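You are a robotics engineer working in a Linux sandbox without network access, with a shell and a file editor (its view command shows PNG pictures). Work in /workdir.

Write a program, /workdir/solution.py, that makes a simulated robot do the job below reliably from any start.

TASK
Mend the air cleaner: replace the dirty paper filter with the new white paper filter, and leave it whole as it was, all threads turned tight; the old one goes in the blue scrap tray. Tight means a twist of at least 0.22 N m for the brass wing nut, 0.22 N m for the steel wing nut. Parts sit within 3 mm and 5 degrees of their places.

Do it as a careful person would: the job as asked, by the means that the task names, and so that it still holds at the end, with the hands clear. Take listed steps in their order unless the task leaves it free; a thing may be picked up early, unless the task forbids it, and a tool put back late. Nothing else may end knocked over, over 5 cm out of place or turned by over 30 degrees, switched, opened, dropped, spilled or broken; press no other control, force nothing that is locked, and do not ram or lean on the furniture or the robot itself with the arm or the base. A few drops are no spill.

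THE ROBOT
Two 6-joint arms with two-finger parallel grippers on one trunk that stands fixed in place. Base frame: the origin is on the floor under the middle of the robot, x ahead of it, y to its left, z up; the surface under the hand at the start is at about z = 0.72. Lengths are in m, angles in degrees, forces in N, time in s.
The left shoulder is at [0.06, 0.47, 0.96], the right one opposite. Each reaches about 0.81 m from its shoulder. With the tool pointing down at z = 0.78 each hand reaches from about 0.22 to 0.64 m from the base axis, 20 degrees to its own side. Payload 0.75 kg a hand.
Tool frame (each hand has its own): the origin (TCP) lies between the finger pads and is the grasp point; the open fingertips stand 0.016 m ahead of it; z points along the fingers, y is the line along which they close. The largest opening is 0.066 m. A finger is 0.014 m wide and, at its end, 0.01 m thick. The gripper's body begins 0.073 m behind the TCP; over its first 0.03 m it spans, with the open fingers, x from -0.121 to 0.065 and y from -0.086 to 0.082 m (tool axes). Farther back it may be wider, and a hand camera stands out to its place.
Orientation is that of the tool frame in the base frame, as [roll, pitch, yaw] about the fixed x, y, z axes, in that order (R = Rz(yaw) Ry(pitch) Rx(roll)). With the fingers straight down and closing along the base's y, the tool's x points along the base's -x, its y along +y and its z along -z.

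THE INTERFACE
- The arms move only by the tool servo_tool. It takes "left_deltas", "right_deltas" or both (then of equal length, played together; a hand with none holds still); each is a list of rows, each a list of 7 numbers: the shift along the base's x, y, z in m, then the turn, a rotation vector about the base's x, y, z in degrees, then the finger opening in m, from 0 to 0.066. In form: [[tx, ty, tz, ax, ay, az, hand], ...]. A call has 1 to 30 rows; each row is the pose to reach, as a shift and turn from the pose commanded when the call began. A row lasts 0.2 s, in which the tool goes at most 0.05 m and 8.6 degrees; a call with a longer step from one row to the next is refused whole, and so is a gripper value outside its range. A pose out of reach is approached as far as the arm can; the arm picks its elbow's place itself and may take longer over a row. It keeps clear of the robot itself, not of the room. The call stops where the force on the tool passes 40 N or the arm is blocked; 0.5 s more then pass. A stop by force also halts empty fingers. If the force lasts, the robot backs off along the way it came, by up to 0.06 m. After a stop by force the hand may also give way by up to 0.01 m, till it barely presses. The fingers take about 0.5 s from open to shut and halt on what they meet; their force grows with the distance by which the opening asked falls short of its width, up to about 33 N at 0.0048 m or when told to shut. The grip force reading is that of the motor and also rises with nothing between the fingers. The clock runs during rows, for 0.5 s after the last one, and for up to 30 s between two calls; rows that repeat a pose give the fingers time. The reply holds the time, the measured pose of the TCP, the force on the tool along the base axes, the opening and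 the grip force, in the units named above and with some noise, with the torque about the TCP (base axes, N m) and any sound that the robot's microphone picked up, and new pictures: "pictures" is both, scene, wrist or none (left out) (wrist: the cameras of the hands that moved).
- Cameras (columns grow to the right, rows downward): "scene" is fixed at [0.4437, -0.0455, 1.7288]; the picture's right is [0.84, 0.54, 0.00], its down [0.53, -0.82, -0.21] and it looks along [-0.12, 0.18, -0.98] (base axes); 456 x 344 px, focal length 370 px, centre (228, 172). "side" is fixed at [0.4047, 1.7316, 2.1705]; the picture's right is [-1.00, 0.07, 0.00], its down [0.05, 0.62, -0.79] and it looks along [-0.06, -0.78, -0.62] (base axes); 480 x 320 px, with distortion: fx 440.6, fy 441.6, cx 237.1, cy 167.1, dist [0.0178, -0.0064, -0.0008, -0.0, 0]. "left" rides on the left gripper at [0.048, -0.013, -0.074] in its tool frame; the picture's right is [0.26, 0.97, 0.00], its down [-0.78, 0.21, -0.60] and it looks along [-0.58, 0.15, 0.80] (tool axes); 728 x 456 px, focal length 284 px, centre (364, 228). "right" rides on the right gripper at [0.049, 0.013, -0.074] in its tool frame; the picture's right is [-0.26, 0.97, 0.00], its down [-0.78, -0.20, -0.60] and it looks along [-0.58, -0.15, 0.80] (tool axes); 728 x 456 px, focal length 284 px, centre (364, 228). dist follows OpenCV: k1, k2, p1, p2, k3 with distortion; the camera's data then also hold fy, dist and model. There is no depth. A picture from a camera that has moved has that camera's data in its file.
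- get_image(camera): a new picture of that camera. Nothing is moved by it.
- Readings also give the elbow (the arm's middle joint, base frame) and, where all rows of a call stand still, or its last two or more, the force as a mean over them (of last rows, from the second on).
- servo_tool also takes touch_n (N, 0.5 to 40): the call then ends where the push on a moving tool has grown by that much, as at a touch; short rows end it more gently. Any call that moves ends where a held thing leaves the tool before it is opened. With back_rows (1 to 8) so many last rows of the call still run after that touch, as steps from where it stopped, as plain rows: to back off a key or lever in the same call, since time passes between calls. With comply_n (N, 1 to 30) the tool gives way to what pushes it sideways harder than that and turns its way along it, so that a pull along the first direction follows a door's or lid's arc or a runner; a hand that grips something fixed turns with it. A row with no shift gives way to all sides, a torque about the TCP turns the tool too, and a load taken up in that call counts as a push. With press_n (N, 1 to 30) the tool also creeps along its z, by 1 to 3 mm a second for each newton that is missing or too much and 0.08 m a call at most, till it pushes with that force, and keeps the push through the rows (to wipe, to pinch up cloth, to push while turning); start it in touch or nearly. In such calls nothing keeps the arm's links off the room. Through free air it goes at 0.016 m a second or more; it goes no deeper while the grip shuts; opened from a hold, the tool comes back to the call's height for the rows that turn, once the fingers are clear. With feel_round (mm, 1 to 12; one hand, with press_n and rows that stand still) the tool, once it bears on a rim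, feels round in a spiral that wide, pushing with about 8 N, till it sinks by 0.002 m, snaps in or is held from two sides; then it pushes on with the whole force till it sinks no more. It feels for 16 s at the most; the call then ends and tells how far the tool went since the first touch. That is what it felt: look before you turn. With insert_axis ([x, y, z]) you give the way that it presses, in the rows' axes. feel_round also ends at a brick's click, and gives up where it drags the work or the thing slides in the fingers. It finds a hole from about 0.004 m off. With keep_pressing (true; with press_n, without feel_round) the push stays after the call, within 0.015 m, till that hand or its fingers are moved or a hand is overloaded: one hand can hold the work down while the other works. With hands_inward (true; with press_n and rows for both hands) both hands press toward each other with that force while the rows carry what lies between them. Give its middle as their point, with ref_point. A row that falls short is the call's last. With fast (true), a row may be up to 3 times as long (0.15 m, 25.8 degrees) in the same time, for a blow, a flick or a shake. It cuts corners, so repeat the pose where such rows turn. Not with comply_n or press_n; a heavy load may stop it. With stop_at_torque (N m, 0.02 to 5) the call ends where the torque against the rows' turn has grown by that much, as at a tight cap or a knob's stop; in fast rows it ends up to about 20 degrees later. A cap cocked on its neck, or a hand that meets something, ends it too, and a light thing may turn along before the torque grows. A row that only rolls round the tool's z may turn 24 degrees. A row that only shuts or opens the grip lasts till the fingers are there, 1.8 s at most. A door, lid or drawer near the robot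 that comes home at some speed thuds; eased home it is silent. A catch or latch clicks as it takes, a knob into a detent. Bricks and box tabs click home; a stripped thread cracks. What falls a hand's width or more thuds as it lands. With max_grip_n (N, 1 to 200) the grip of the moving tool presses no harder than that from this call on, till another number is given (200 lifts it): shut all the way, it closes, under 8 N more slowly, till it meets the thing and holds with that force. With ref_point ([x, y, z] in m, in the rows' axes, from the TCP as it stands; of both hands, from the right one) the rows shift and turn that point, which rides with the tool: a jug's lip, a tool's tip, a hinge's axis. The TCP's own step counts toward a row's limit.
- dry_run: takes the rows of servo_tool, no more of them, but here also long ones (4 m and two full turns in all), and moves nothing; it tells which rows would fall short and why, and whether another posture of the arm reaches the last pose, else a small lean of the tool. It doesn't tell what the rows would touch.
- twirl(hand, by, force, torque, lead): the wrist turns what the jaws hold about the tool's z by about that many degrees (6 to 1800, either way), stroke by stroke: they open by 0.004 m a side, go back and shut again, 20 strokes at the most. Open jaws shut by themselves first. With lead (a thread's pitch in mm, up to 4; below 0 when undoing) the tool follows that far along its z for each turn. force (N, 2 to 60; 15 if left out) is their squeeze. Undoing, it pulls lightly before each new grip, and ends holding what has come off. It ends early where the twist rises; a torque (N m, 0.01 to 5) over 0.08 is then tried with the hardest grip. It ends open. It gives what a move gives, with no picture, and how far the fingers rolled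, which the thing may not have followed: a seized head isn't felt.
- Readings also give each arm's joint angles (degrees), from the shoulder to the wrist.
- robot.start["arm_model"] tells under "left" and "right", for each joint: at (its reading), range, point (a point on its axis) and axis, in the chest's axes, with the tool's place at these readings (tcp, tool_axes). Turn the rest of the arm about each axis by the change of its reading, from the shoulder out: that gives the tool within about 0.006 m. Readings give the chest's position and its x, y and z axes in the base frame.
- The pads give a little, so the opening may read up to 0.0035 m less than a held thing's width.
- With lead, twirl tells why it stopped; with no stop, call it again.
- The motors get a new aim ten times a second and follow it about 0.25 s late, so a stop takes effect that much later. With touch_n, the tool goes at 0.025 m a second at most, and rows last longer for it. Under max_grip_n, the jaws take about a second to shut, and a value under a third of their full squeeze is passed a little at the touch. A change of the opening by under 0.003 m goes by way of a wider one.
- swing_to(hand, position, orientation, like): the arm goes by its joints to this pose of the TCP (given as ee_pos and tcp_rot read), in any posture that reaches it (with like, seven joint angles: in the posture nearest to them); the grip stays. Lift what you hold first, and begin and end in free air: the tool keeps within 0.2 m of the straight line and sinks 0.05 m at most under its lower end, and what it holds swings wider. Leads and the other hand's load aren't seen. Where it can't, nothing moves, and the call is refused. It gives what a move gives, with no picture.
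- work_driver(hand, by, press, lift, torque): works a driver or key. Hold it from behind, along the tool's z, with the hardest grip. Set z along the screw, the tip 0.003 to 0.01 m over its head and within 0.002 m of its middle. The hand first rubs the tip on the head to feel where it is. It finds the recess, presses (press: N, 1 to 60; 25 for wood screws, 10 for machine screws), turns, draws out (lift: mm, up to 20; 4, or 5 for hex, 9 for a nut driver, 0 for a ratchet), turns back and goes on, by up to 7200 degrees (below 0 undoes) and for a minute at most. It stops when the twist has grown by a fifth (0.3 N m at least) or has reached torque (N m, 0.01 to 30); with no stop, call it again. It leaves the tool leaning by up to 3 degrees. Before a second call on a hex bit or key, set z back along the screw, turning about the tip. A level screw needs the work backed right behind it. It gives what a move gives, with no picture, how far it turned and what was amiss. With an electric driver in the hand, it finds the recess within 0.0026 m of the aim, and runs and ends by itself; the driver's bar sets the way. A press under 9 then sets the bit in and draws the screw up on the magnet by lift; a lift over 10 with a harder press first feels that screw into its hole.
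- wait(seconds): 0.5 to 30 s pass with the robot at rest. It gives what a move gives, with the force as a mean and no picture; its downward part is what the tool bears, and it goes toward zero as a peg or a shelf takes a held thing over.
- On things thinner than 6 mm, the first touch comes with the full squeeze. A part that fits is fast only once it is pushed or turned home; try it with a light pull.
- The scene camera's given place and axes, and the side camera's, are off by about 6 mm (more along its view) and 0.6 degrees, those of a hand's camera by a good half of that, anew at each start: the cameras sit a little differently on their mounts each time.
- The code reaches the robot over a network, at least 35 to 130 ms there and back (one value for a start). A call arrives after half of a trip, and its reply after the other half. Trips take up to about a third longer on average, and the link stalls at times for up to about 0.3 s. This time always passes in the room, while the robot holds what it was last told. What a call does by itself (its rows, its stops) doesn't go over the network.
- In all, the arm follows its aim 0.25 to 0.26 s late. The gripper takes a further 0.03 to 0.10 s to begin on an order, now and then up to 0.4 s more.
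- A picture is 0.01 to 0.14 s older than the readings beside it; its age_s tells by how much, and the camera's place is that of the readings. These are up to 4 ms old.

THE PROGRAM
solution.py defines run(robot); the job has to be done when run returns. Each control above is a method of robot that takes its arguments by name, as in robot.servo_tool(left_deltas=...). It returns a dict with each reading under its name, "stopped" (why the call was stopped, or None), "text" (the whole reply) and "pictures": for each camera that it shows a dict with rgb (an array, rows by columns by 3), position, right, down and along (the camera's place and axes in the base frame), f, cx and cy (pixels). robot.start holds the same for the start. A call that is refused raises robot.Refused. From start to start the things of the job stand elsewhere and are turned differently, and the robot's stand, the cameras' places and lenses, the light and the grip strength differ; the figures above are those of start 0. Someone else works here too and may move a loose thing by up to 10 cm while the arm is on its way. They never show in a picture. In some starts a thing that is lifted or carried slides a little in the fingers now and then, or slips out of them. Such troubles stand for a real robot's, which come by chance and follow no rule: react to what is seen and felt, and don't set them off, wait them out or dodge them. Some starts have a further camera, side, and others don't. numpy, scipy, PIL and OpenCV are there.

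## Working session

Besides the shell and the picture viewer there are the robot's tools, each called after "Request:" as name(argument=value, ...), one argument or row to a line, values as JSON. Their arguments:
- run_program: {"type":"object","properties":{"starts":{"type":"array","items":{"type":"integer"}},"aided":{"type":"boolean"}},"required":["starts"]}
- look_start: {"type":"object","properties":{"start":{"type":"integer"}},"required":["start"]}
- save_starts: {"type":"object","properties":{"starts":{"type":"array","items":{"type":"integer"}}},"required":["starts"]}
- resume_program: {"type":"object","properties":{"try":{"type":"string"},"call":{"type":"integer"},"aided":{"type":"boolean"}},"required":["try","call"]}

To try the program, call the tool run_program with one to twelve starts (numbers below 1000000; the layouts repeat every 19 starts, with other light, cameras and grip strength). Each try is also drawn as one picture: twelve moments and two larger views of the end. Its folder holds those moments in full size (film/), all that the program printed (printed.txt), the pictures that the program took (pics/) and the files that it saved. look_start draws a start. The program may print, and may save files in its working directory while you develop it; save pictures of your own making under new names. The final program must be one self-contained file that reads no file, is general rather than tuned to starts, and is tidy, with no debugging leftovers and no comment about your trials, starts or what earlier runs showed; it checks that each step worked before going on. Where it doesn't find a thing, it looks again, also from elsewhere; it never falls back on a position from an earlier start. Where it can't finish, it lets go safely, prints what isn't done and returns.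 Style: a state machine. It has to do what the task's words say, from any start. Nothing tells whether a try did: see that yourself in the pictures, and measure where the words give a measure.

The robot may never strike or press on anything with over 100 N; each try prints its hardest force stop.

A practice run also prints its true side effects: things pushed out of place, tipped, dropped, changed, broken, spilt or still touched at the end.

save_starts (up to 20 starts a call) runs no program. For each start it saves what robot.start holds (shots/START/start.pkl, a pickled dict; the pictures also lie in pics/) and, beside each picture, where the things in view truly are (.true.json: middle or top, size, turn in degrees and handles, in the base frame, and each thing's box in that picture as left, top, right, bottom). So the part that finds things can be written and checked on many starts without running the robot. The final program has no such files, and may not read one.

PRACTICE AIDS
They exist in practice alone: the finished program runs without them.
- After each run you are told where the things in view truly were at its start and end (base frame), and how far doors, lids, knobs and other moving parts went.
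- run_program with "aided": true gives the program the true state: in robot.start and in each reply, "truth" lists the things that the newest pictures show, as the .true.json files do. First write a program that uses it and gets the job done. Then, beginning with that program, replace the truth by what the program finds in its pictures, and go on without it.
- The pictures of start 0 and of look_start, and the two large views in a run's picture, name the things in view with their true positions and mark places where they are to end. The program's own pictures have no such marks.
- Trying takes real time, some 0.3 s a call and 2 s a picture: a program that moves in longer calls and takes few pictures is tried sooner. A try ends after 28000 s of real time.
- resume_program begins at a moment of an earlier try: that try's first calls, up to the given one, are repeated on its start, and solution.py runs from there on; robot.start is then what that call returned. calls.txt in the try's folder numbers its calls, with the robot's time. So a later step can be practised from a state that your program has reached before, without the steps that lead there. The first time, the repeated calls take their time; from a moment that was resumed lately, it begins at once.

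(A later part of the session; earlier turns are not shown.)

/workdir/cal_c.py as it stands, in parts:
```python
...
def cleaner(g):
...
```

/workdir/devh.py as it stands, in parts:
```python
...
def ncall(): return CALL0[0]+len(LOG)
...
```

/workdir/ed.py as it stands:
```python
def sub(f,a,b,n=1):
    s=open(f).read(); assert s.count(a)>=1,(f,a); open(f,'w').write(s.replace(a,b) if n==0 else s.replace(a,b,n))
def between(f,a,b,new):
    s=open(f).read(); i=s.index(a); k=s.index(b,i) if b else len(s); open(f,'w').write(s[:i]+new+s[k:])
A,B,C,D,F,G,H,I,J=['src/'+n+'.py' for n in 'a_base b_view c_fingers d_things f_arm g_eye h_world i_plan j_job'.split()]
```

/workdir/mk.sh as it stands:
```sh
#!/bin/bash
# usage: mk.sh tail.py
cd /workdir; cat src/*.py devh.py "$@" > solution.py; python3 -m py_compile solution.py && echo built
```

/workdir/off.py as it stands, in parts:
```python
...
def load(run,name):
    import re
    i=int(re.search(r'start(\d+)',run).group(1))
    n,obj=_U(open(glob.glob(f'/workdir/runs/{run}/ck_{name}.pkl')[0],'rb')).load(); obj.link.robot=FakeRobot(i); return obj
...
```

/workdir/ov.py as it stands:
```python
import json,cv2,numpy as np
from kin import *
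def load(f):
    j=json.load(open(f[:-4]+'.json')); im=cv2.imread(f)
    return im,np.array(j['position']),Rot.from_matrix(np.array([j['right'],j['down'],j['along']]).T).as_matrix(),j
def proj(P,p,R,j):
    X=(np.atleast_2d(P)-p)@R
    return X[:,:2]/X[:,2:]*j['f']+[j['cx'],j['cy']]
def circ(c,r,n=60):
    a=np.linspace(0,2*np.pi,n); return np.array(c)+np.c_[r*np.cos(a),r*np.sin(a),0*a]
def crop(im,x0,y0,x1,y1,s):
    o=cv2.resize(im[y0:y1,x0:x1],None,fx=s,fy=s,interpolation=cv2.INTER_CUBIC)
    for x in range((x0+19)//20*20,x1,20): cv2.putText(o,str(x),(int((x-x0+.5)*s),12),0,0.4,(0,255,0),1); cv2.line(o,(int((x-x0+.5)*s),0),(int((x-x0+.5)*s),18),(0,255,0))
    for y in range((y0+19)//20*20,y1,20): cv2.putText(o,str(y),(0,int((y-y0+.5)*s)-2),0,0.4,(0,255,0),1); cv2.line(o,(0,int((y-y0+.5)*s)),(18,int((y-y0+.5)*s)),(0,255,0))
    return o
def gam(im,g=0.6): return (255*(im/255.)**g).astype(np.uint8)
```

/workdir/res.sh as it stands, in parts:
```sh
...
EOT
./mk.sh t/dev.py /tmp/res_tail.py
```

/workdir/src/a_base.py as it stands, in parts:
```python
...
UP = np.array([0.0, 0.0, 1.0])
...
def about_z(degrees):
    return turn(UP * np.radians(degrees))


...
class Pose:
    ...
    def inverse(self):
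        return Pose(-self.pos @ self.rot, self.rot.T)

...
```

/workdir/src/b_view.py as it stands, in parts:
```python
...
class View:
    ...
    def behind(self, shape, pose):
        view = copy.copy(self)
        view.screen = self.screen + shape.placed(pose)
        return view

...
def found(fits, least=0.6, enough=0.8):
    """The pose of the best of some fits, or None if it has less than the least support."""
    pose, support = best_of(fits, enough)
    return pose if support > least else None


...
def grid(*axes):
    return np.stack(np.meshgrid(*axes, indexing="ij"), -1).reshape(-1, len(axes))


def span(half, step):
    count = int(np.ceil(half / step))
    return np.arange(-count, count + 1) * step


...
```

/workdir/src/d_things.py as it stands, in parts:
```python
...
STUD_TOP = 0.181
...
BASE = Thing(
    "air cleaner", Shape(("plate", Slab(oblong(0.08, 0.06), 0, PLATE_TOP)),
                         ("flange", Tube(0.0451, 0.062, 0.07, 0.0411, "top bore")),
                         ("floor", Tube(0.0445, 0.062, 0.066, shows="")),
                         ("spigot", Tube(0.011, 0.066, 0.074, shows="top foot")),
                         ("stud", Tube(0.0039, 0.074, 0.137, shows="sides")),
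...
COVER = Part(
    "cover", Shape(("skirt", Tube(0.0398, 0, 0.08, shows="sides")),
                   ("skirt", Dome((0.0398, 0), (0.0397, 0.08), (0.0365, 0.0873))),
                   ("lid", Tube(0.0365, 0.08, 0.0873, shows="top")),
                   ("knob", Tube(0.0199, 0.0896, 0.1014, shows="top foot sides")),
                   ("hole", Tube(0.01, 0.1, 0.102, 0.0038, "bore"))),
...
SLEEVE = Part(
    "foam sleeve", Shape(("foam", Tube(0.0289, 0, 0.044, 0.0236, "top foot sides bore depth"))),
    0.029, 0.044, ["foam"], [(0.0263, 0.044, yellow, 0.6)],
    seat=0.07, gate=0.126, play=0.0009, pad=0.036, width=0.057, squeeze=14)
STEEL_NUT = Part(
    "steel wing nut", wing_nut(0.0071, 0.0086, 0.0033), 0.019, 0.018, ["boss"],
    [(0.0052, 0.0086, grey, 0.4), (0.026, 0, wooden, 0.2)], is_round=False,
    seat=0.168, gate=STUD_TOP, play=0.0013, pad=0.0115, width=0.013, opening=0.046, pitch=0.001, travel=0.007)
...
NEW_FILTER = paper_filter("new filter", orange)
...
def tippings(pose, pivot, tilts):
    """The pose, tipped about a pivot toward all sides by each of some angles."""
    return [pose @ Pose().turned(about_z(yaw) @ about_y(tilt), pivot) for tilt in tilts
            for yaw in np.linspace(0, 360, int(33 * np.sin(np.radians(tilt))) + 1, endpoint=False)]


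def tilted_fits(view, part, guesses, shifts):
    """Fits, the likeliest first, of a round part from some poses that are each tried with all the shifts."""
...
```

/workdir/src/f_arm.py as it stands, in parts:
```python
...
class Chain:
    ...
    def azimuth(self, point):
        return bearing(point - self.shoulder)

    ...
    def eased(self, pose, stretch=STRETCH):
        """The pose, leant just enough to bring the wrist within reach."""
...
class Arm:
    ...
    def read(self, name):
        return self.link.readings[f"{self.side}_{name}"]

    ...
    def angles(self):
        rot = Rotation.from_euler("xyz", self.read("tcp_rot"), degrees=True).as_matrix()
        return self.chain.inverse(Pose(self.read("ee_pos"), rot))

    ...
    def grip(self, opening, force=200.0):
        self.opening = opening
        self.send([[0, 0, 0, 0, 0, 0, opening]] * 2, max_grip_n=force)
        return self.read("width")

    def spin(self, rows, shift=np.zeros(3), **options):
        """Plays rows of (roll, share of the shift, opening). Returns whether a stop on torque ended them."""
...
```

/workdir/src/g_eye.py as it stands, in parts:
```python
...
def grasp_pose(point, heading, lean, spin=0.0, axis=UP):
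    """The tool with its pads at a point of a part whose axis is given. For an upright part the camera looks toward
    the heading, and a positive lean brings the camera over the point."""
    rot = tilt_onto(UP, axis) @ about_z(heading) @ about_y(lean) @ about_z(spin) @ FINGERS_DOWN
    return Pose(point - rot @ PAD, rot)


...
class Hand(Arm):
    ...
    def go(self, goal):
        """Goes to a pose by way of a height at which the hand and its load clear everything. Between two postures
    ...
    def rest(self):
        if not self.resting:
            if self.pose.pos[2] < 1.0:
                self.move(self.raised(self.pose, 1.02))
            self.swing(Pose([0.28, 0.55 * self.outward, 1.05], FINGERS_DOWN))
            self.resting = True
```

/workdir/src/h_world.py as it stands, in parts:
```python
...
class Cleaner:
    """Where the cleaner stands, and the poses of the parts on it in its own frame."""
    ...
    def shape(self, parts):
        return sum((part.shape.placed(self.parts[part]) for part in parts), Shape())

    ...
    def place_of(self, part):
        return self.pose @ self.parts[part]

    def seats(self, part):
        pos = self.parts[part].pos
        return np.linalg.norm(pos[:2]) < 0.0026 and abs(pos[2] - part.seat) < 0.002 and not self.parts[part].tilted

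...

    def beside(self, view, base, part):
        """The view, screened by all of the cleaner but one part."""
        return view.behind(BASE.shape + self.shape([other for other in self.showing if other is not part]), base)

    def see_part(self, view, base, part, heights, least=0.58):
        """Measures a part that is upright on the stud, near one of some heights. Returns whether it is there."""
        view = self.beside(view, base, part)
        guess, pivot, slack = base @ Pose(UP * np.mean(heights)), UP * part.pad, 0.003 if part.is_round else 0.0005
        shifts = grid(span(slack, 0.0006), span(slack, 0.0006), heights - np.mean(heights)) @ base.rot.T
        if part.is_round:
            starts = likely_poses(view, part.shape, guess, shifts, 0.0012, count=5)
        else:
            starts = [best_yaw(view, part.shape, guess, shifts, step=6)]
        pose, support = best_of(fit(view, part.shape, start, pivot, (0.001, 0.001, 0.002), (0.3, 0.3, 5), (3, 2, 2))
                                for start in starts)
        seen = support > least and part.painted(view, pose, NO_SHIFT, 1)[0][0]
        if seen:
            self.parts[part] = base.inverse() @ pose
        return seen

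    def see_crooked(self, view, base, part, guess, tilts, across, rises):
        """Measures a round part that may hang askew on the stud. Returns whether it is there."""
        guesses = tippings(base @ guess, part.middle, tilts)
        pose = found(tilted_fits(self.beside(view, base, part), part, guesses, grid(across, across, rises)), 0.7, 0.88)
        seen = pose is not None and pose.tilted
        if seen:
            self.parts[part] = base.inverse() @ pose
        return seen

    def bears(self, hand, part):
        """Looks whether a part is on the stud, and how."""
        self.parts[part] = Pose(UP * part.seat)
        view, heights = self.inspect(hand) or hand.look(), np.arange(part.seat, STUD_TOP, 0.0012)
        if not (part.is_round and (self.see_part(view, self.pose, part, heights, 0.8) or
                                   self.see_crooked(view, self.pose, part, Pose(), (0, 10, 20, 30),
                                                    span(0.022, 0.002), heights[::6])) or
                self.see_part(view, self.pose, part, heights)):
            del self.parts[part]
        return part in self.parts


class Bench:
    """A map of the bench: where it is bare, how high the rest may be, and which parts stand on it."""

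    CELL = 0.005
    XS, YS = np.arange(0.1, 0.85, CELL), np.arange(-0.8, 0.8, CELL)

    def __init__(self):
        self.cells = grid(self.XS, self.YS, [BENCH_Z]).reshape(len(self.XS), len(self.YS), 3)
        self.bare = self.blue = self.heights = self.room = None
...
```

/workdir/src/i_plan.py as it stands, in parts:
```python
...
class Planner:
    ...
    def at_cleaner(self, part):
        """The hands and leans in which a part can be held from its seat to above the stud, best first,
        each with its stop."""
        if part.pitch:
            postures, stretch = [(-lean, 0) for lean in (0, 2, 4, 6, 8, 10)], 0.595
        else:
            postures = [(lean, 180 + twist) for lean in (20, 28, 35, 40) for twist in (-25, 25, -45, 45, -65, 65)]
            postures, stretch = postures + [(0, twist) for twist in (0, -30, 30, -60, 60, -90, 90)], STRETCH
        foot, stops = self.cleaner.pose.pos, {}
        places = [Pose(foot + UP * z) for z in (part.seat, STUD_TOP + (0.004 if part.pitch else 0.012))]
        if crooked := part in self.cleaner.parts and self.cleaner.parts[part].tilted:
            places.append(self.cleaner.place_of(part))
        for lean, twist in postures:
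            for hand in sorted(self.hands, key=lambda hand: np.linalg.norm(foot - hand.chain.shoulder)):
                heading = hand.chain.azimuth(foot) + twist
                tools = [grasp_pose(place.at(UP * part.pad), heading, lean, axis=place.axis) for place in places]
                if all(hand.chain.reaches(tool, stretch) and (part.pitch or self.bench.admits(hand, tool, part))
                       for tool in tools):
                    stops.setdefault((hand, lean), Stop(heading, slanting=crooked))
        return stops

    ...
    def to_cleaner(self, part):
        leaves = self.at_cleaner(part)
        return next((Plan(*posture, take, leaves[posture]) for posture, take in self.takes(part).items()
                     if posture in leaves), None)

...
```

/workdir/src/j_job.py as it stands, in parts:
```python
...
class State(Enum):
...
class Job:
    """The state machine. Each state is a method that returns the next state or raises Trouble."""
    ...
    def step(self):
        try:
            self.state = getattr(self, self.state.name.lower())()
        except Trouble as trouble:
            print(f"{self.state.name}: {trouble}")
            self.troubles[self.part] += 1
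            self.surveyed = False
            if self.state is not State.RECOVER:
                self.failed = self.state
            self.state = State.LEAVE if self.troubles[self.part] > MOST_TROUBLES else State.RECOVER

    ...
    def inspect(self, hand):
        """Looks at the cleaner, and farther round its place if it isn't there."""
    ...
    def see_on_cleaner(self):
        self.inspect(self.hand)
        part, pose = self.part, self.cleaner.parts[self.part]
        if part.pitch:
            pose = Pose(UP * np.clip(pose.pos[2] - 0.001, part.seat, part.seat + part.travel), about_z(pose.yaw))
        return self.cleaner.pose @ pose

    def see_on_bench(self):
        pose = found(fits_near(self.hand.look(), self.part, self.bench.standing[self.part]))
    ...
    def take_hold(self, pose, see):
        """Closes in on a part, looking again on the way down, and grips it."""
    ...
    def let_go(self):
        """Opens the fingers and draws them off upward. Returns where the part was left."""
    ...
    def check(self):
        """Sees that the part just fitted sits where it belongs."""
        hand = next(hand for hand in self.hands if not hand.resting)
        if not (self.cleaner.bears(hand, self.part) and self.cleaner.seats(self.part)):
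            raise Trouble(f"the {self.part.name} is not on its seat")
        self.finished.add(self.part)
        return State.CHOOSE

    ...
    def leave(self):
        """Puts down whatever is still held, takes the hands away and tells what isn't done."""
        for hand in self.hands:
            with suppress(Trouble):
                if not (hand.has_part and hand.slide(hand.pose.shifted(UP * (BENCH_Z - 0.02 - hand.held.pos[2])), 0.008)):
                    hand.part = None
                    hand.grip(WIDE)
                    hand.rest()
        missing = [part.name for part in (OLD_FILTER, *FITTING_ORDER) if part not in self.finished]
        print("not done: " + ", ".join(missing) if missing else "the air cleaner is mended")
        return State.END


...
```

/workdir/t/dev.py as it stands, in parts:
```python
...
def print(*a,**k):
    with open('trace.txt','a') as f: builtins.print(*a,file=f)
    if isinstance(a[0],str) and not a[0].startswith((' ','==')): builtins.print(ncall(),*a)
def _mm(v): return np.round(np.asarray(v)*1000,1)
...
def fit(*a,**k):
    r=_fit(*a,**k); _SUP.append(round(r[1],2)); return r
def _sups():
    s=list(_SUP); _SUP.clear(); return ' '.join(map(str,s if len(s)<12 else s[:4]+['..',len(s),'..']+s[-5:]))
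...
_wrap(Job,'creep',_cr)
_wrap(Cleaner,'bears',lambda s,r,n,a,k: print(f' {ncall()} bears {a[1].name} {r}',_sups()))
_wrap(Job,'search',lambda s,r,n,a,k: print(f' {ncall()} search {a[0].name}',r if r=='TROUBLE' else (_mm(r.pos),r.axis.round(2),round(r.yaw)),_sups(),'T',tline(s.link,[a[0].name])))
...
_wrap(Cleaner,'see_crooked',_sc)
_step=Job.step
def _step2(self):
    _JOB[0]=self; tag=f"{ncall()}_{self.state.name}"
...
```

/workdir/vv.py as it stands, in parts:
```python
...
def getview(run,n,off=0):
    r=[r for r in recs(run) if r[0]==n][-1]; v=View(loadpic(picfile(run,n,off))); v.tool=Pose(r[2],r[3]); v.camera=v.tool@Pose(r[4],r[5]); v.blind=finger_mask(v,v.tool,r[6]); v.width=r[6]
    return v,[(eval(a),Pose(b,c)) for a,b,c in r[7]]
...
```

View /workdir/tmp/a.png

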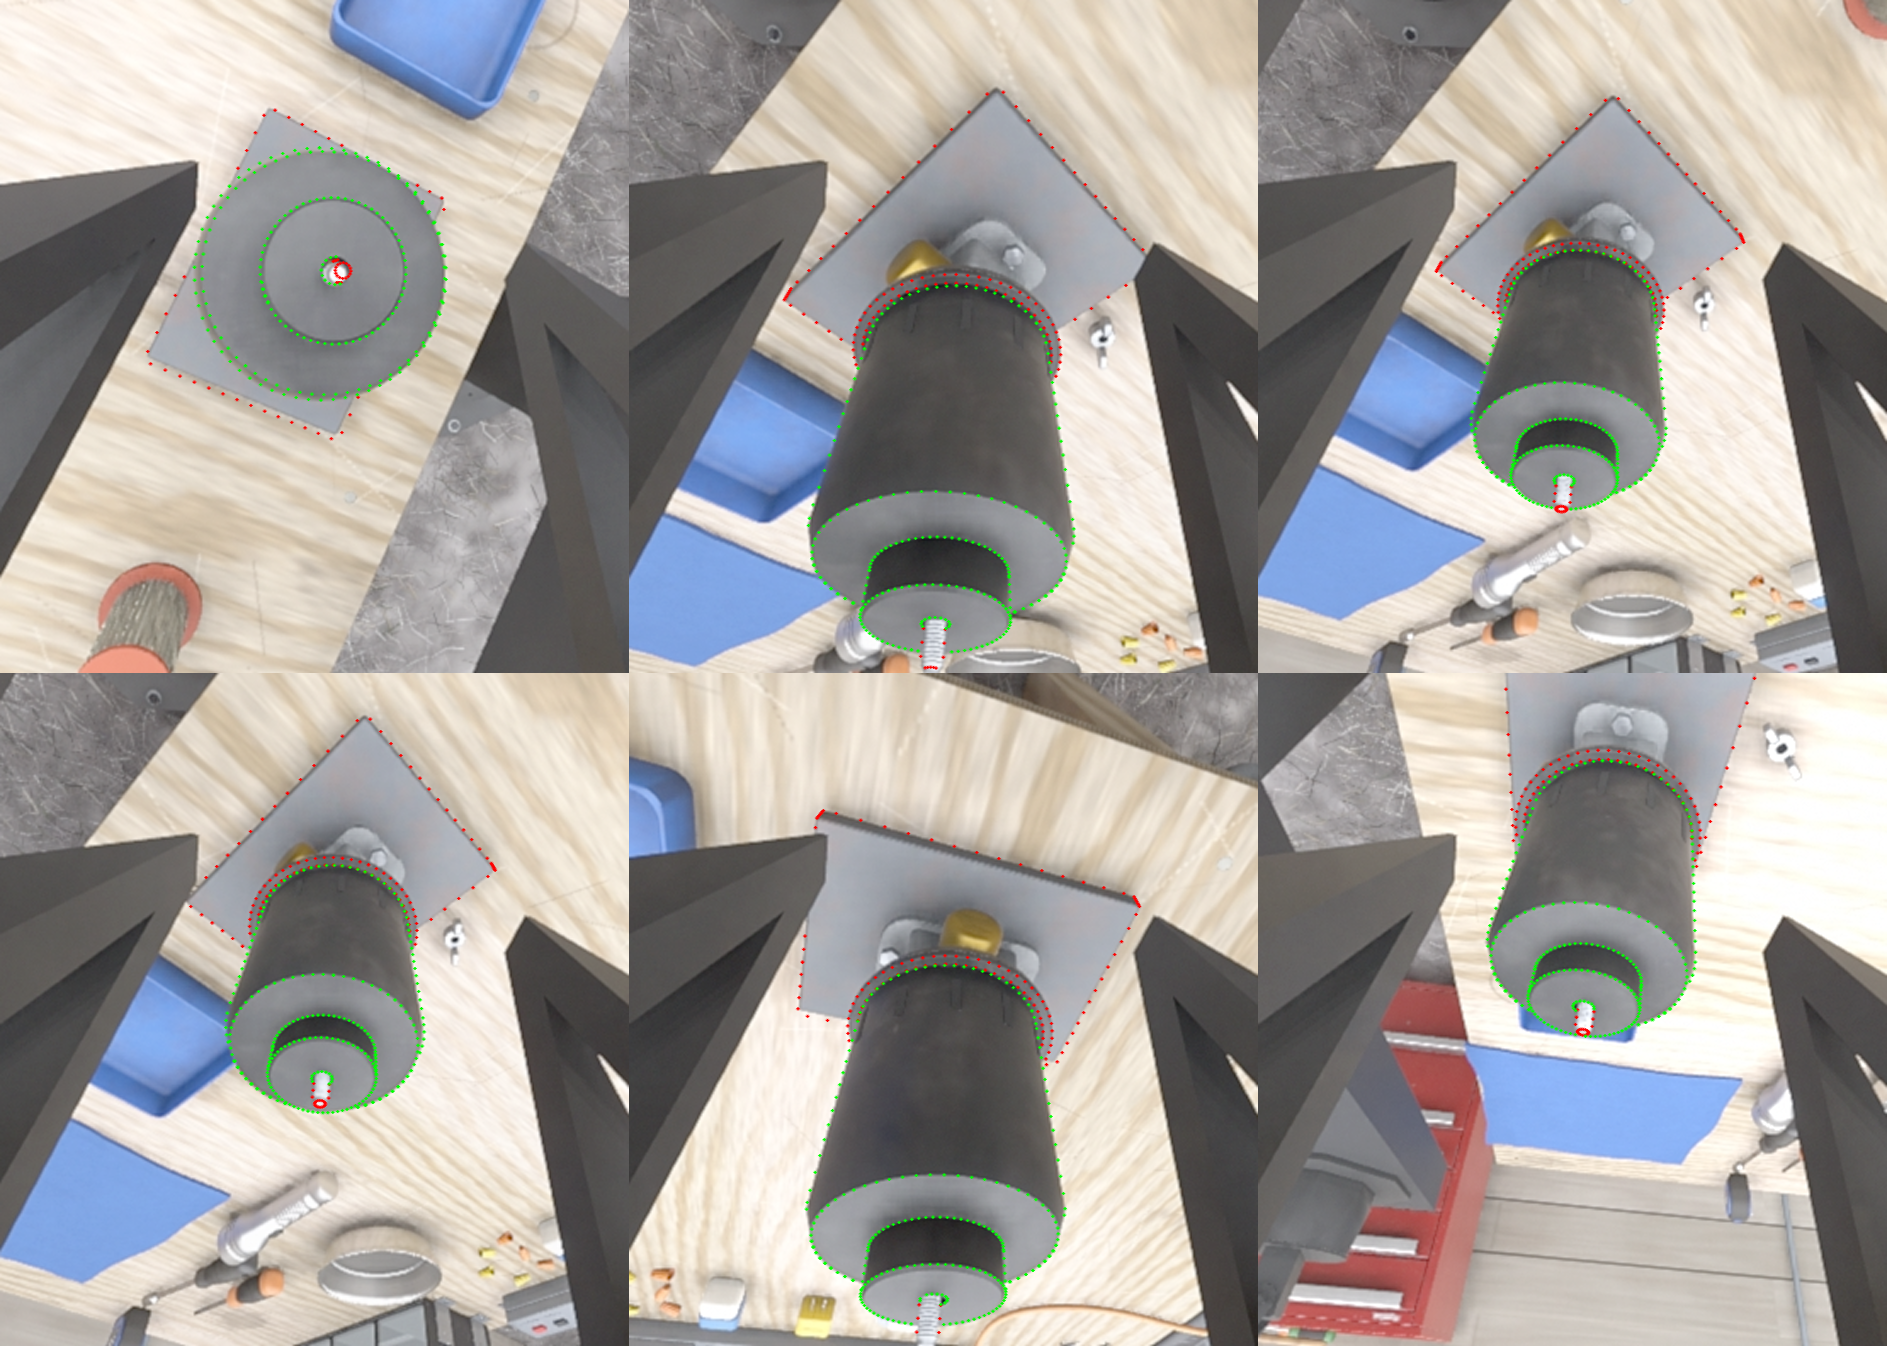

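```bash
cd /workdir; cat t/plans.py; cat > t/leans.py <<'EOF'
exec(open('/workdir/off.py').read())
job=load('038_start42','0_SURVEY') if 0 else None
import glob
f=sorted(glob.glob('runs/030_start25/ck_*CHOOSE.pkl'),key=lambda s:int(s.split('ck_')[1].split('_')[0]))[0]
job=load('030_start25',f.split('ck_')[1][:-4])
job.bench.heights[:]=-0.005; job.bench.standing={}
for name,xy in dict(l0=(.405,.05),l1=(.255,.15),l2=(.305,.1),l4=(.355,.05),l5=(.355,.15),l6=(.405,-.05),l9=(.405,.15),l13=(.428,-.067),l14=(.455,-.05),l15=(.455,.1),l17=(.405,0)).items():
    job.cleaner.pose=Pose([*xy,0.72])
    print(name,{p.name[:5]:[(h.side[0],l) for h,l in job.planner.at_cleaner(p)][:4] for p in (COVER,SLEEVE,NEW_FILTER)})
EOF
python3 t/leans.py; grep -h -A1 'CHOOSE' runs/0{29,30}*/trace.txt | grep plan | awk '{print $2,$4}' | sort | uniq -c
```

```text
exec(open('/workdir/off.py').read())
import re,os,time
for d in sorted(glob.glob('/workdir/runs/030*')+glob.glob('/workdir/runs/031*')):
    run=os.path.basename(d); T=open(d+'/trace.txt').read().split('\n')
    for i,l in enumerate(T):
        m=re.match(r'== (\d+) CHOOSE',l)
        if m and i+1<len(T) and T[i+1].startswith('   plan'):
            try: j=load(run,m.group(1)+'_CHOOSE')
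            except Exception as e: print(run,m.group(1),'load',e); continue
            if not j.surveyed: continue
            t=time.time()
            try: s=j.choose()
            except Trouble as e: print(run,m.group(1),'TROUBLE',e,'| old',T[i+1]); continue
            if s not in (State.GRASP,State.PICK_UP): continue
            p=j.plan; new=f"{p.hand.side} lean {p.lean} take {round(wrap(p.take.heading))} leave {round(wrap(p.leave.heading))} {p.leave.spot}"
            o=re.match(r'   plan (\w+) lean (\S+) take (\S+) .*leave (\S+) (.*)',T[i+1]); old=f"{o[1]} lean {o[2]} take {o[3]} leave {o[4]} {o[5]}"
            if new!=old or time.time()-t>8: print(run,m.group(1),j.part.name,f'{time.time()-t:.0f}s | new',new,'S'*p.take.slanting,'| old',old)
l0 {'cover': [('l', 20), ('l', 28), ('r', 28), ('l', 35)], 'foam ': [('l', 20), ('l', 28), ('r', 28), ('l', 35)], 'new f': [('l', 20), ('l', 28), ('r', 28), ('l', 35)]}
l1 {'cover': [('l', 20), ('l', 28), ('l', 35), ('r', 35)], 'foam ': [('l', 20), ('l', 28), ('r', 28), ('l', 35)], 'new f': [('l', 20), ('l', 28), ('l', 35), ('r', 35)]}
l2 {'cover': [('l', 20), ('l', 28), ('r', 28), ('l', 35)], 'foam ': [('l', 20), ('r', 20), ('l', 28), ('r', 28)], 'new f': [('l', 20), ('l', 28), ('r', 28), ('l', 35)]}
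l4 {'cover': [('l', 20), ('r', 20), ('l', 28), ('r', 28)], 'foam ': [('l', 20), ('r', 20), ('l', 28), ('r', 28)], 'new f': [('l', 20), ('r', 20), ('l', 28), ('r', 28)]}
l5 {'cover': [('l', 20), ('l', 28), ('l', 35), ('l', 40)], 'foam ': [('l', 20), ('l', 28), ('l', 35), ('l', 40)], 'new f': [('l', 20), ('l', 28), ('l', 35), ('l', 40)]}
l6 {'cover': [('r', 20), ('r', 28), ('l', 28), ('r', 35)], 'foam ': [('r', 20), ('l', 20), ('r', 28), ('l', 28)], 'new f': [('r', 20), ('r', 28), ('l', 28), ('r', 35)]}
l9 {'cover': [('l', 20), ('l', 28), ('l', 35), ('l', 40)], 'foam ': [('l', 20), ('l', 28), ('l', 35), ('l', 40)], 'new f': [('l', 20), ('l', 28), ('l', 35), ('l', 40)]}
l13 {'cover': [('r', 20), ('r', 28), ('r', 35), ('l', 35)], 'foam ': [('r', 20), ('r', 28), ('l', 28), ('r', 35)], 'new f': [('r', 20), ('r', 28), ('r', 35), ('l', 35)]}
l14 {'cover': [('r', 20), ('r', 28), ('r', 35), ('r', 40)], 'foam ': [('r', 20), ('r', 28), ('r', 35), ('l', 35)], 'new f': [('r', 20), ('r', 28), ('r', 35), ('l', 35)]}
l15 {'cover': [('l', 20), ('l', 28), ('l', 35), ('l', 40)], 'foam ': [('l', 20), ('l', 28), ('l', 35), ('l', 40)], 'new f': [('l', 20), ('l', 28), ('l', 35), ('l', 40)]}
l17 {'cover': [('l', 20), ('r', 20), ('l', 28), ('r', 28)], 'foam ': [('l', 20), ('r', 20), ('l', 28), ('r', 28)], 'new f': [('l', 20), ('r', 20), ('l', 28), ('r', 28)]}
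      2 left -10
      1 left -4
     12 left 0
     27 left 20
      1 left 28
      5 left 35
      6 right -2
      1 right -20
      4 right -4
      8 right 0
     23 right 20
      1 right 28
```

```bash
cd /workdir; for d in runs/0{29,30,31}*; do grep -A1 'plan .* lean \(28\|35\|-20\)' $d/trace.txt | grep -v '^--' | paste - - | awk -v d=$d '{print d,$0}' | sed 's/  */ /g' | cut -c1-190; done; echo; for d in runs/0{29,30}*; do echo $d $(grep -c 'inspect None' $d/trace.txt) $(grep -v '^ \|^==' $d/trace.txt | tr '\n' ';' | cut -c1-600); done
```

```text
runs/029_start0 plan right lean 28 take -149 None leave -161 [ 0.3961 -0.1416 0.724 ]	== 266 GRASP dirty filter sim 498 real 997
runs/029_start14 plan left lean 35 take 123 [0.4755 0.2118 0.72 ] leave 102 None	== 299 PICK_UP new filter sim 572 real 1168
runs/030_start25 plan left lean 28 take 114 [0.3562 0.2166 0.72 ] leave 98 None	== 330 PICK_UP new filter sim 628 real 1114
runs/030_start33 plan left lean 35 take 123 [0.4758 0.2118 0.72 ] leave 102 None	== 315 PICK_UP new filter sim 556 real 1073
runs/030_start33 plan left lean 35 take 126 [0.5269 0.2066 0.72 ] leave 101 None	== 337 PICK_UP new filter sim 594 real 1117
runs/030_start33 plan left lean 35 take 126 [0.5269 0.2066 0.72 ] leave 115 [0.58 0.04 0.72]	== 413 SURVEY new filter sim 680 real 1267
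runs/030_start33 plan left lean 35 take 130 [0.5845 0.0297 0.72 ] leave 101 None	== 425 PICK_UP new filter sim 700 real 1296
runs/030_start33 plan right lean -20 take 43 [ 0.5513 -0.1633 0.72 ] leave 46 [ 0.565 -0.17 0.72 ]	== 704 PICK_UP steel wing nut sim 1137 real 2071
runs/031_start53 plan left lean 35 take 112 None leave 143 [ 0.432 -0.0969 0.724 ]	== 261 GRASP dirty filter sim 500 real 913

runs/029_start0 2 PICK_UP: the fingers do not get down beside the foam sleeve;the air cleaner is mended;
runs/029_start1 0 PICK_UP: the fingers do not get down beside the foam sleeve;the air cleaner is mended;
runs/029_start14 0 PUT_ON: the brass wing nut does not go down to its seat;PUT_ON: the brass wing nut does not go down to its seat;PICK_UP: the right arm cannot reach [0.351 0.047 0.777];RECOVER: the right arm stopped: out of reach;PUT_ON: the foam sleeve does not go down to its seat;PUT_ON: the foam sleeve does not go down to its seat;not done: foam sleeve, cover, steel wing nut;
runs/030_start25 2 SET_DOWN: the steel wing nut has slipped out of the fingers;TIGHTEN: the brass wing nut has slipped out of the fingers;CHOOSE: no hand can take the steel wing nut to its next place;CHOOSE: no hand can take the steel wing nut to its next place;CHOOSE: no hand can take the steel wing nut to its next place;CHOOSE: no hand can take the steel wing nut to its next place;CHOOSE: no hand can take the steel wing nut to its next place;CHOOSE: no hand can take the steel wing nut to its next place;not done: steel wing nut;
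runs/030_start28 1 PICK_UP: the foam sleeve has been moved;PUT_ON: the left arm stopped: stopped in row 7 (left hand): the held thing left the tool; the commanded pose is now the measured one;PICK_UP: the cover is not where it was;PICK_UP: the cover is not where it was;PICK_UP: the cover has been moved;PICK_UP: the cover is not where it was;PICK_UP: the cover is not where it was;PICK_UP: the cover is not where it was;not done: cover, steel wing nut;
runs/030_start32 0 SET_DOWN: nothing bears the cover;SET_DOWN: nothing bears the cover;SET_DOWN: nothing bears the cover;SET_DOWN: nothing bears the cover;SET_DOWN: nothing bears the cover;SET_DOWN: nothing bears the cover;SET_DOWN: nothing bears the cover;not done: dirty filter, new filter, brass wing nut, foam sleeve, cover, steel wing nut;
runs/030_start33 2 PICK_UP: the new filter has been moved;PUT_ON: the new filter does not go down to its seat;TIGHTEN: the brass wing nut has slipped out of the fingers;the air cleaner is mended;
runs/030_start34 0
runs/030_start36 22 UNSCREW: the steel wing nut has slipped out of the fingers;PUT_ON: the cover does not go down to its seat;PUT_ON: the cleaner is not where it was;PUT_ON: the right arm stopped: stopped in row 2 (right hand): the held thing left the tool; the commanded pose is now the measured one;SURVEY: the cleaner is not where it was;SURVEY: the cleaner is not where it was;SURVEY: the cleaner is not where it was;SURVEY: the cleaner is not where it was;not done: cover, steel wing nut;
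```

```bash
cd /workdir; cp -r src old/src_038; cat > /tmp/e.py <<'EOF'
from ed import *
sub(H,'''    def beside(self, view, base, part):
        """The view, screened by all of the cleaner but one part."""
        return view.behind(BASE.shape + self.shape([other for other in self.showing if other is not part]), base)
''','''    def without(self, part):
        """The shape of all that shows of the cleaner but one part."""
        return BASE.shape + self.shape([other for other in self.showing if other is not part])
''')
sub(H,"view = self.beside(view, base, part)","view = view.behind(self.without(part), base)")
sub(H,'''        guesses = tippings(base @ guess, part.middle, tilts)
        pose = found(tilted_fits(self.beside(view, base, part), part, guesses, grid(across, across, rises)), 0.7, 0.88)''',
'''        view, guesses = view.behind(self.without(part), base), tippings(base @ guess, part.middle, tilts)
        pose = found(tilted_fits(view, part, guesses, grid(across, across, rises)), 0.7, 0.88)''')
between(H,"    def bears(self","class Bench",'''    def bears(self, hand, part):
        """Looks whether a part is on the stud, and how it sits against the rest of the cleaner."""
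        self.parts[part] = Pose(UP * part.seat)
        view, heights = self.inspect(hand) or hand.look(), np.arange(part.seat, STUD_TOP, 0.0012)
        base, _ = fit(view.behind(part.shape, self.place_of(part)), self.without(part), self.pose, UP * 0.1,
                      0.003, (1.5, 1.5, 2), (3, 2, 2))
        if not (part.is_round and (self.see_part(view, base, part, heights, 0.8) or
                                   self.see_crooked(view, base, part, Pose(), (0, 10, 20, 30),
                                                    span(0.022, 0.002), heights[::6])) or
                self.see_part(view, base, part, heights)):
            del self.parts[part]
        return part in self.parts


''')
sub(I,'''        if part.pitch:
            postures, stretch = [(-lean, 0) for lean in (0, 2, 4, 6, 8, 10)], 0.595
        else:
            postures = [(lean, 180 + twist) for lean in (20, 28, 35, 40) for twist in (-25, 25, -45, 45, -65, 65)]
''','''        crooked = part in self.cleaner.parts and self.cleaner.parts[part].tilted
        if part.pitch:
            postures, stretch = [(-lean, 0) for lean in (0, 2, 4, 6, 8, 10)], 0.595
        else:
            leans = (20,) if part is COVER and not crooked else (20, 28, 35, 40)  # leant further, it blocks the view
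            postures = [(lean, 180 + twist) for lean in leans for twist in (-25, 25, -45, 45, -65, 65)]
''')
sub(I,"        if crooked := part in self.cleaner.parts and self.cleaner.parts[part].tilted:\n","        if crooked:\n")
sub(J,'''        """Sees that the part just fitted sits where it belongs."""
        hand = next(hand for hand in self.hands if not hand.resting)
''','''        """Sees that the part just fitted sits where it belongs. A round part's height shows best from the side."""
        hand, foot = next(hand for hand in self.hands if not hand.resting), self.cleaner.pose.pos
        if self.part.is_round:
            heading = hand.chain.azimuth(foot) + (0, 30, -30)[self.troubles[self.part] % 3]
            hand.go(hand.chain.eased(grasp_pose(foot + about_z(heading) @ [-0.09, 0, 0.22], heading, 0)))
''')
sub(J,'''        if self.fitting and self.part in on and self.cleaner.seats(self.part) and \\
                (self.part.is_round or self.failed is State.CHECK):
            return State.CHECK
''','''        needs_hand = self.part.is_round == (self.failed is State.CHECK)  # to be seated anew, or to be tightened
        if self.fitting and self.part in on and self.cleaner.seats(self.part) and not needs_hand:
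            return State.CHECK
''')
sub(J,"        except Trouble as trouble:\n            print","        except Exception as trouble:\n            print")
sub(J,"with suppress(Trouble):","with suppress(Exception):")
sub('t/dev.py',"_step=Job.step\n","""def _tb(name):
    f=getattr(Job,name)
    def g(self):
        try: return f(self)
        except Trouble: raise
        except Exception:
            import traceback; print('BUG '+traceback.format_exc()); raise
    setattr(Job,name,g)
for _s in State:
    if _s is not State.END: _tb(_s.name.lower())
_step=Job.step
""")
sub('t/dev.py',"print(f' {ncall()} bears {a[1].name} {r}',_sups())","print(f' {ncall()} bears {a[1].name} {r}',_mm(s.parts[a[1]].pos-UP*a[1].seat) if r is True else '',_sups())")
EOF
python3 /tmp/e.py; cat > t/cock2.py <<'EOF'
exec(open('/workdir/vv.py').read().split("if __name__")[0])
class FH:
    part=None; levelled=True
    def __init__(s,v): s.v=v; s.pose=v.tool; s.mount=v.tool.inverse()@v.camera
    def look(s): return s.v
    def level(s,a): pass
for run,calls,nut in (('036',[198],0),('037',[200,202,204,206,209],0),('038_start42',[10,16,18,20,22,25],1),('038_start53',[10,16,18,20,22,25],1)):
    for n in calls:
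        v,items=getview(run,n)
        c=Cleaner(); c.pose=items[0][1]
        if not nut: del c.parts[STEEL_NUT]
        else: c.parts[STEEL_NUT]=items[0][1].inverse()@items[2][1]
        r=c.bears(FH(v),COVER); print(run,n,r,r and (np.round(c.parts[COVER].pos*1000-[0,0,66],1),c.seats(COVER)),end=' ')
        if nut: r=c.bears(FH(v),STEEL_NUT); print(r,r and (np.round(c.parts[STEEL_NUT].pos*1000-[0,0,168],1),c.seats(STEEL_NUT)),end='')
        print()
EOF
python3 t/cock2.py
```

```text
036 198 True (array([-0.6,  0.3,  1.8]), True) 
037 200 True (array([-0.4, -0.2,  3.6]), False) 
037 202 True (array([ 0.3, -0.1,  1.7]), True) 
037 204 True (array([-0.9, -0.7,  3.6]), False) 
037 206 True (array([0.9, 0.9, 2.5]), False) 
037 209 True (array([-0.6,  0.3,  2.9]), False) 
038_start42 10 True (array([ 0.1, -0.2,  0.1]), True) True (array([-0.7, -0.5,  1.2]), True)
038_start42 16 True (array([ 0.3,  0.2, -0.4]), True) True (array([0.5, 0.2, 0.1]), True)
038_start42 18 True (array([-0.1, -0.1,  0.5]), True) True (array([0.3, 0.5, 0.8]), True)
038_start42 20 True (array([-0.4, -0.4,  0.3]), True) True (array([-0. ,  0.2, -0.1]), True)
038_start42 22 True (array([-0.1,  0.5, -0.6]), True) True (array([-0.1, -0.3,  0.5]), True)
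038_start42 25 True (array([ 0.5, -0. , -0.7]), True) True (array([ 0.6, -0.1,  0. ]), True)
038_start53 10 True (array([-0.6, -0.6,  0.9]), True) True (array([ 0.4,  0. , -0.2]), True)
038_start53 16 True (array([ 0.4,  0.1, -0.5]), True) True (array([-0.4, -0.4,  0.2]), True)
038_start53 18 True (array([-0.2, -0.4,  0.1]), True) True (array([-0.2, -0.1,  0.2]), True)
038_start53 20 True (array([-0.1, -0.4,  0. ]), True) True (array([-0.2, -0.1,  0.1]), True)
038_start53 22 True (array([-0.2,  0.3, -0.7]), True) True (array([ 0.2, -0.4,  0.4]), True)
038_start53 25 True (array([ 0.3,  0.2, -0.9]), True) True (array([-0.4, -0.1,  0.4]), True)
```

```bash
cd /workdir; cat > t/undo.py <<'EOF'
def undo(job):
    job.part=STEEL_NUT; job.plan=job.planner.to_cleaner(STEEL_NUT); h=job.hand
    job.take_hold(job.cleaner.place_of(STEEL_NUT), job.see_on_cleaner); del job.cleaner.parts[STEEL_NUT]
    out=[]
    for i in range(26):
        h.spin([(-2,0,0)]*2); out.append((round(h.angles[5],1),round(h.twist,2)))
    print(' UNDO',out)
    h.grip(STEEL_NUT.opening); job.let_go(); h.rest()
def run(robot):
    job=Job(robot)
    while job.state is not State.END: job.step()
    if STEEL_NUT in job.finished and job.cleaner.pose.pos[1]>0.085: undo(job)
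EOF
./mk.sh t/dev.py t/undo.py
```

```text
built
```

Request:
run_program(
  starts=[57,58,63,66,70,71,72,74],
  aided=true,
)

```text
start 57: the program ran to its end; ended at 1496 s after 944 calls; force stops 0; side effects: none; picture: runs/039_start57/film.png
truly, at the start (base frame, m): white paper filter middle [0.397, 0.321, 0.75], turned -51.0 degrees; air cleaner cover middle [0.405, 0.05, 0.837], turned -90.0 degrees; steel wing nut middle [0.405, 0.05, 0.897], turned -90.0 degrees; scrap top [0.4, -0.15, 0.724], turned -90.0 degrees; blue scrap tray middle [0.4, -0.15, 0.735], turned -90.0 degrees; air cleaner base middle [0.405, 0.05, 0.81], turned -90.0 degrees
truly, at the end (base frame, m): white paper filter middle [0.408, 0.048, 0.816], turned -88.0 degrees; air cleaner cover middle [0.408, 0.048, 0.837], turned -88.0 degrees; steel wing nut middle [0.408, 0.049, 0.897], turned 72.0 degrees; dirty paper filter middle [0.398, -0.152, 0.754], turned -103.0 degrees; scrap top [0.4, -0.15, 0.724], turned -90.0 degrees; microfibre cloth middle [0.44, -0.471, 0.723]
382 PUT_ON: the new filter does not go down to its seat
434 CHECK: the new filter is not on its seat
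520 CHECK: the new filter is not on its seat
720 PICK_UP: the foam sleeve is not where it was
944 the air cleaner is mended

start 58: the program ran to its end; ended at 1375 s after 780 calls; force stops 0; side effects: none; picture: runs/039_start58/film.png
truly, at the start (base frame, m): white paper filter middle [0.279, 0.331, 0.75], turned -74.0 degrees; air cleaner cover middle [0.255, 0.15, 0.837], turned -90.0 degrees; steel wing nut middle [0.255, 0.15, 0.897], turned -90.0 degrees; scrap top [0.25, -0.05, 0.724], turned -90.0 degrees; nut driver middle [0.54, -0.4, 0.735], turned -92.0 degrees; microfibre cloth middle [0.291, -0.371, 0.723]; tape measure middle [0.56, -0.59, 0.753], turned -80.0 degrees; cross screwdriver middle [0.61, -0.41, 0.735], turned -87.0 degrees; torch middle [0.495, -0.18, 0.742], turned -90.0 degrees
truly, at the end (base frame, m): white paper filter middle [0.256, 0.149, 0.816], turned -72.0 degrees; air cleaner cover middle [0.256, 0.149, 0.837], turned -81.0 degrees; steel wing nut middle [0.256, 0.149, 0.897], turned 81.0 degrees; dirty paper filter middle [0.248, -0.049, 0.754], turned -151.0 degrees; scrap top [0.25, -0.051, 0.724], turned -90.0 degrees; microfibre cloth middle [0.291, -0.371, 0.723]; tape measure middle [0.56, -0.59, 0.753], turned -80.0 degrees; nut driver middle [0.54, -0.4, 0.735], turned -92.0 degrees
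319 PUT_ON: the left arm stopped: stopped in row 8 (left hand): the held thing left the tool; the commanded pose is now the measured one
554 PICK_UP: the left arm stopped: stopped in row 4 (left hand): the held thing left the tool; the commanded pose is now the measured one
734 the air cleaner is mended

start 63: the program ran to its end; ended at 1514 s after 831 calls; force stops 0; side effects: none; picture: runs/039_start63/film.png
truly, at the start (base frame, m): white paper filter middle [0.361, 0.213, 0.75], turned -24.0 degrees; air cleaner cover middle [0.405, -0.05, 0.837], turned -90.0 degrees; steel wing nut middle [0.405, -0.05, 0.897], turned -90.0 degrees; scrap top [0.4, -0.25, 0.724], turned -90.0 degrees; air cleaner base middle [0.405, -0.05, 0.81], turned -90.0 degrees; blue scrap tray middle [0.4, -0.25, 0.735], turned -90.0 degrees
truly, at the end (base frame, m): white paper filter middle [0.408, -0.049, 0.816], turned -41.0 degrees; air cleaner cover middle [0.408, -0.049, 0.837], turned -101.0 degrees; steel wing nut middle [0.407, -0.049, 0.897], turned 3.0 degrees; dirty paper filter middle [0.401, -0.25, 0.754], turned -106.0 degrees; scrap top [0.401, -0.25, 0.724], turned -90.0 degrees; microfibre cloth middle [0.44, -0.571, 0.723]
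544 PICK_UP: the cover is not where it was
627 CHECK: the cover is not on its seat
715 PICK_UP: the right arm cannot reach [ 0.537 -0.138  0.738]
831 the air cleaner is mended

start 66: the program ran to its end; ended at 1371 s after 795 calls; force stops 0; side effects: none; picture: runs/039_start66/film.png
truly, at the start (base frame, m): white paper filter middle [0.396, 0.347, 0.75], turned 94.0 degrees; air cleaner cover middle [0.405, 0.15, 0.837], turned -90.0 degrees; steel wing nut middle [0.405, 0.15, 0.897], turned -90.0 degrees; scrap top [0.4, -0.05, 0.724], turned -90.0 degrees; blue scrap tray middle [0.4, -0.05, 0.735], turned -90.0 degrees; air cleaner base middle [0.405, 0.15, 0.81], turned -90.0 degrees
truly, at the end (base frame, m): white paper filter middle [0.407, 0.15, 0.816], turned 77.0 degrees; air cleaner cover middle [0.408, 0.149, 0.837], turned -90.0 degrees; steel wing nut middle [0.407, 0.15, 0.897], turned -77.0 degrees; dirty paper filter middle [0.4, -0.049, 0.754], turned -59.0 degrees; scrap top [0.4, -0.05, 0.724], turned -90.0 degrees; microfibre cloth middle [0.441, -0.371, 0.723]
310 PICK_UP: the new filter is not where it was
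586 PUT_ON: the cover does not go down to its seat
752 the air cleaner is mended

start 70: the program ran to its end; ended at 286 s after 117 calls; force stops 0; side effects: none; picture: runs/039_start70/film.png
truly, at the start (base frame, m): white paper filter middle [0.363, 0.135, 0.75], turned 26.0 degrees; air cleaner cover middle [0.428, -0.067, 0.837], turned -45.0 degrees; steel wing nut middle [0.428, -0.067, 0.897], turned -45.0 degrees; scrap top [0.566, -0.212, 0.724], turned -45.0 degrees; air cleaner base middle [0.428, -0.067, 0.81], turned -45.0 degrees; blue scrap tray middle [0.566, -0.212, 0.735], turned -45.0 degrees
truly, at the end (base frame, m): white paper filter middle [0.363, 0.135, 0.75], turned 26.0 degrees; air cleaner cover middle [0.428, -0.067, 0.837], turned -45.0 degrees; steel wing nut middle [0.29, 0.052, 0.729], turned 42.0 degrees; scrap top [0.566, -0.212, 0.724], turned -45.0 degrees
truly, parts that move: pliers jaw turns from 0 (shut) to 32 (open) degrees: 0 at the start, 0 to 0 on the way, 0 at the end
89 CHOOSE: no hand can take the cover to its next place
94 CHOOSE: no hand can take the cover to its next place
98 CHOOSE: no hand can take the cover to its next place
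102 CHOOSE: no hand can take the cover to its next place
106 CHOOSE: no hand can take the cover to its next place
110 CHOOSE: no hand can take the cover to its next place
114 CHOOSE: no hand can take the cover to its next place
117 not done: dirty filter, new filter, brass wing nut, foam sleeve, cover, steel wing nut

start 71: the program ran to its end; ended at 1534 s after 910 calls; force stops 0; side effects: none; picture: runs/039_start71/film.png
truly, at the start (base frame, m): white paper filter middle [0.472, 0.217, 0.75], turned -150.0 degrees; air cleaner cover middle [0.455, -0.05, 0.837], turned -90.0 degrees; steel wing nut middle [0.455, -0.05, 0.897], turned -90.0 degrees; scrap top [0.45, -0.25, 0.724], turned -90.0 degrees; air cleaner base middle [0.455, -0.05, 0.81], turned -90.0 degrees; blue scrap tray middle [0.45, -0.25, 0.735], turned -90.0 degrees
truly, at the end (base frame, m): white paper filter middle [0.457, -0.049, 0.816], turned -164.0 degrees; air cleaner cover middle [0.457, -0.049, 0.837], turned -89.0 degrees; steel wing nut middle [0.456, -0.05, 0.897], turned -104.0 degrees; dirty paper filter middle [0.453, -0.248, 0.754], turned -55.0 degrees; scrap top [0.451, -0.25, 0.724], turned -90.0 degrees; microfibre cloth middle [0.49, -0.571, 0.723]
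111 LIFT_OFF: the right arm stopped: stopped in row 2 (right hand): the held thing left the tool; the commanded pose is now the measured one
332 LIFT_OFF: the dirty filter has slipped out of the fingers
333 RECOVER: the right arm stopped: stopped in row 1 (right hand): the held thing left the tool; the commanded pose is now the measured one
453 CHECK: the new filter is not on its seat
680 PUT_ON: the foam sleeve does not go down to its seat
910 the air cleaner is mended

start 72: the program ran to its end; ended at 1428 s after 816 calls; force stops 0; side effects: none; picture: runs/039_start72/film.png
truly, at the start (base frame, m): white paper filter middle [0.438, 0.326, 0.75], turned 83.0 degrees; air cleaner cover middle [0.455, 0.1, 0.837], turned -90.0 degrees; steel wing nut middle [0.455, 0.1, 0.897], turned -90.0 degrees; scrap top [0.45, -0.1, 0.724], turned -90.0 degrees; blue scrap tray middle [0.45, -0.1, 0.735], turned -90.0 degrees; air cleaner base middle [0.455, 0.1, 0.81], turned -90.0 degrees
truly, at the end (base frame, m): white paper filter middle [0.456, 0.1, 0.816], turned 64.0 degrees; air cleaner cover middle [0.456, 0.099, 0.837], turned -99.0 degrees; steel wing nut middle [0.456, 0.1, 0.897], turned 115.0 degrees; dirty paper filter middle [0.439, -0.103, 0.754], turned -58.0 degrees; scrap top [0.45, -0.1, 0.724], turned -90.0 degrees; microfibre cloth middle [0.49, -0.421, 0.723]
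522 CHECK: the foam sleeve is not on its seat
771 the air cleaner is mended

start 74: the program ran to its end; ended at 1363 s after 790 calls; force stops 0; side effects: none; picture: runs/039_start74/film.png
truly, at the start (base frame, m): white paper filter middle [0.339, 0.23, 0.75], turned -105.0 degrees; air cleaner cover middle [0.405, 0.0, 0.837], turned -90.0 degrees; steel wing nut middle [0.405, 0.0, 0.897], turned -90.0 degrees; scrap top [0.4, -0.2, 0.724], turned -90.0 degrees; blue scrap tray middle [0.4, -0.2, 0.735], turned -90.0 degrees; air cleaner base middle [0.405, 0.0, 0.81], turned -90.0 degrees
truly, at the end (base frame, m): white paper filter middle [0.408, -0.002, 0.816], turned -123.0 degrees; air cleaner cover middle [0.408, -0.003, 0.837], turned -90.0 degrees; steel wing nut middle [0.407, -0.002, 0.897], turned 56.0 degrees; dirty paper filter middle [0.402, -0.199, 0.754], turned -105.0 degrees; scrap top [0.4, -0.2, 0.724], turned -90.0 degrees; microfibre cloth middle [0.441, -0.521, 0.723]
398 CHECK: the new filter is not on its seat
790 the air cleaner is mended
```

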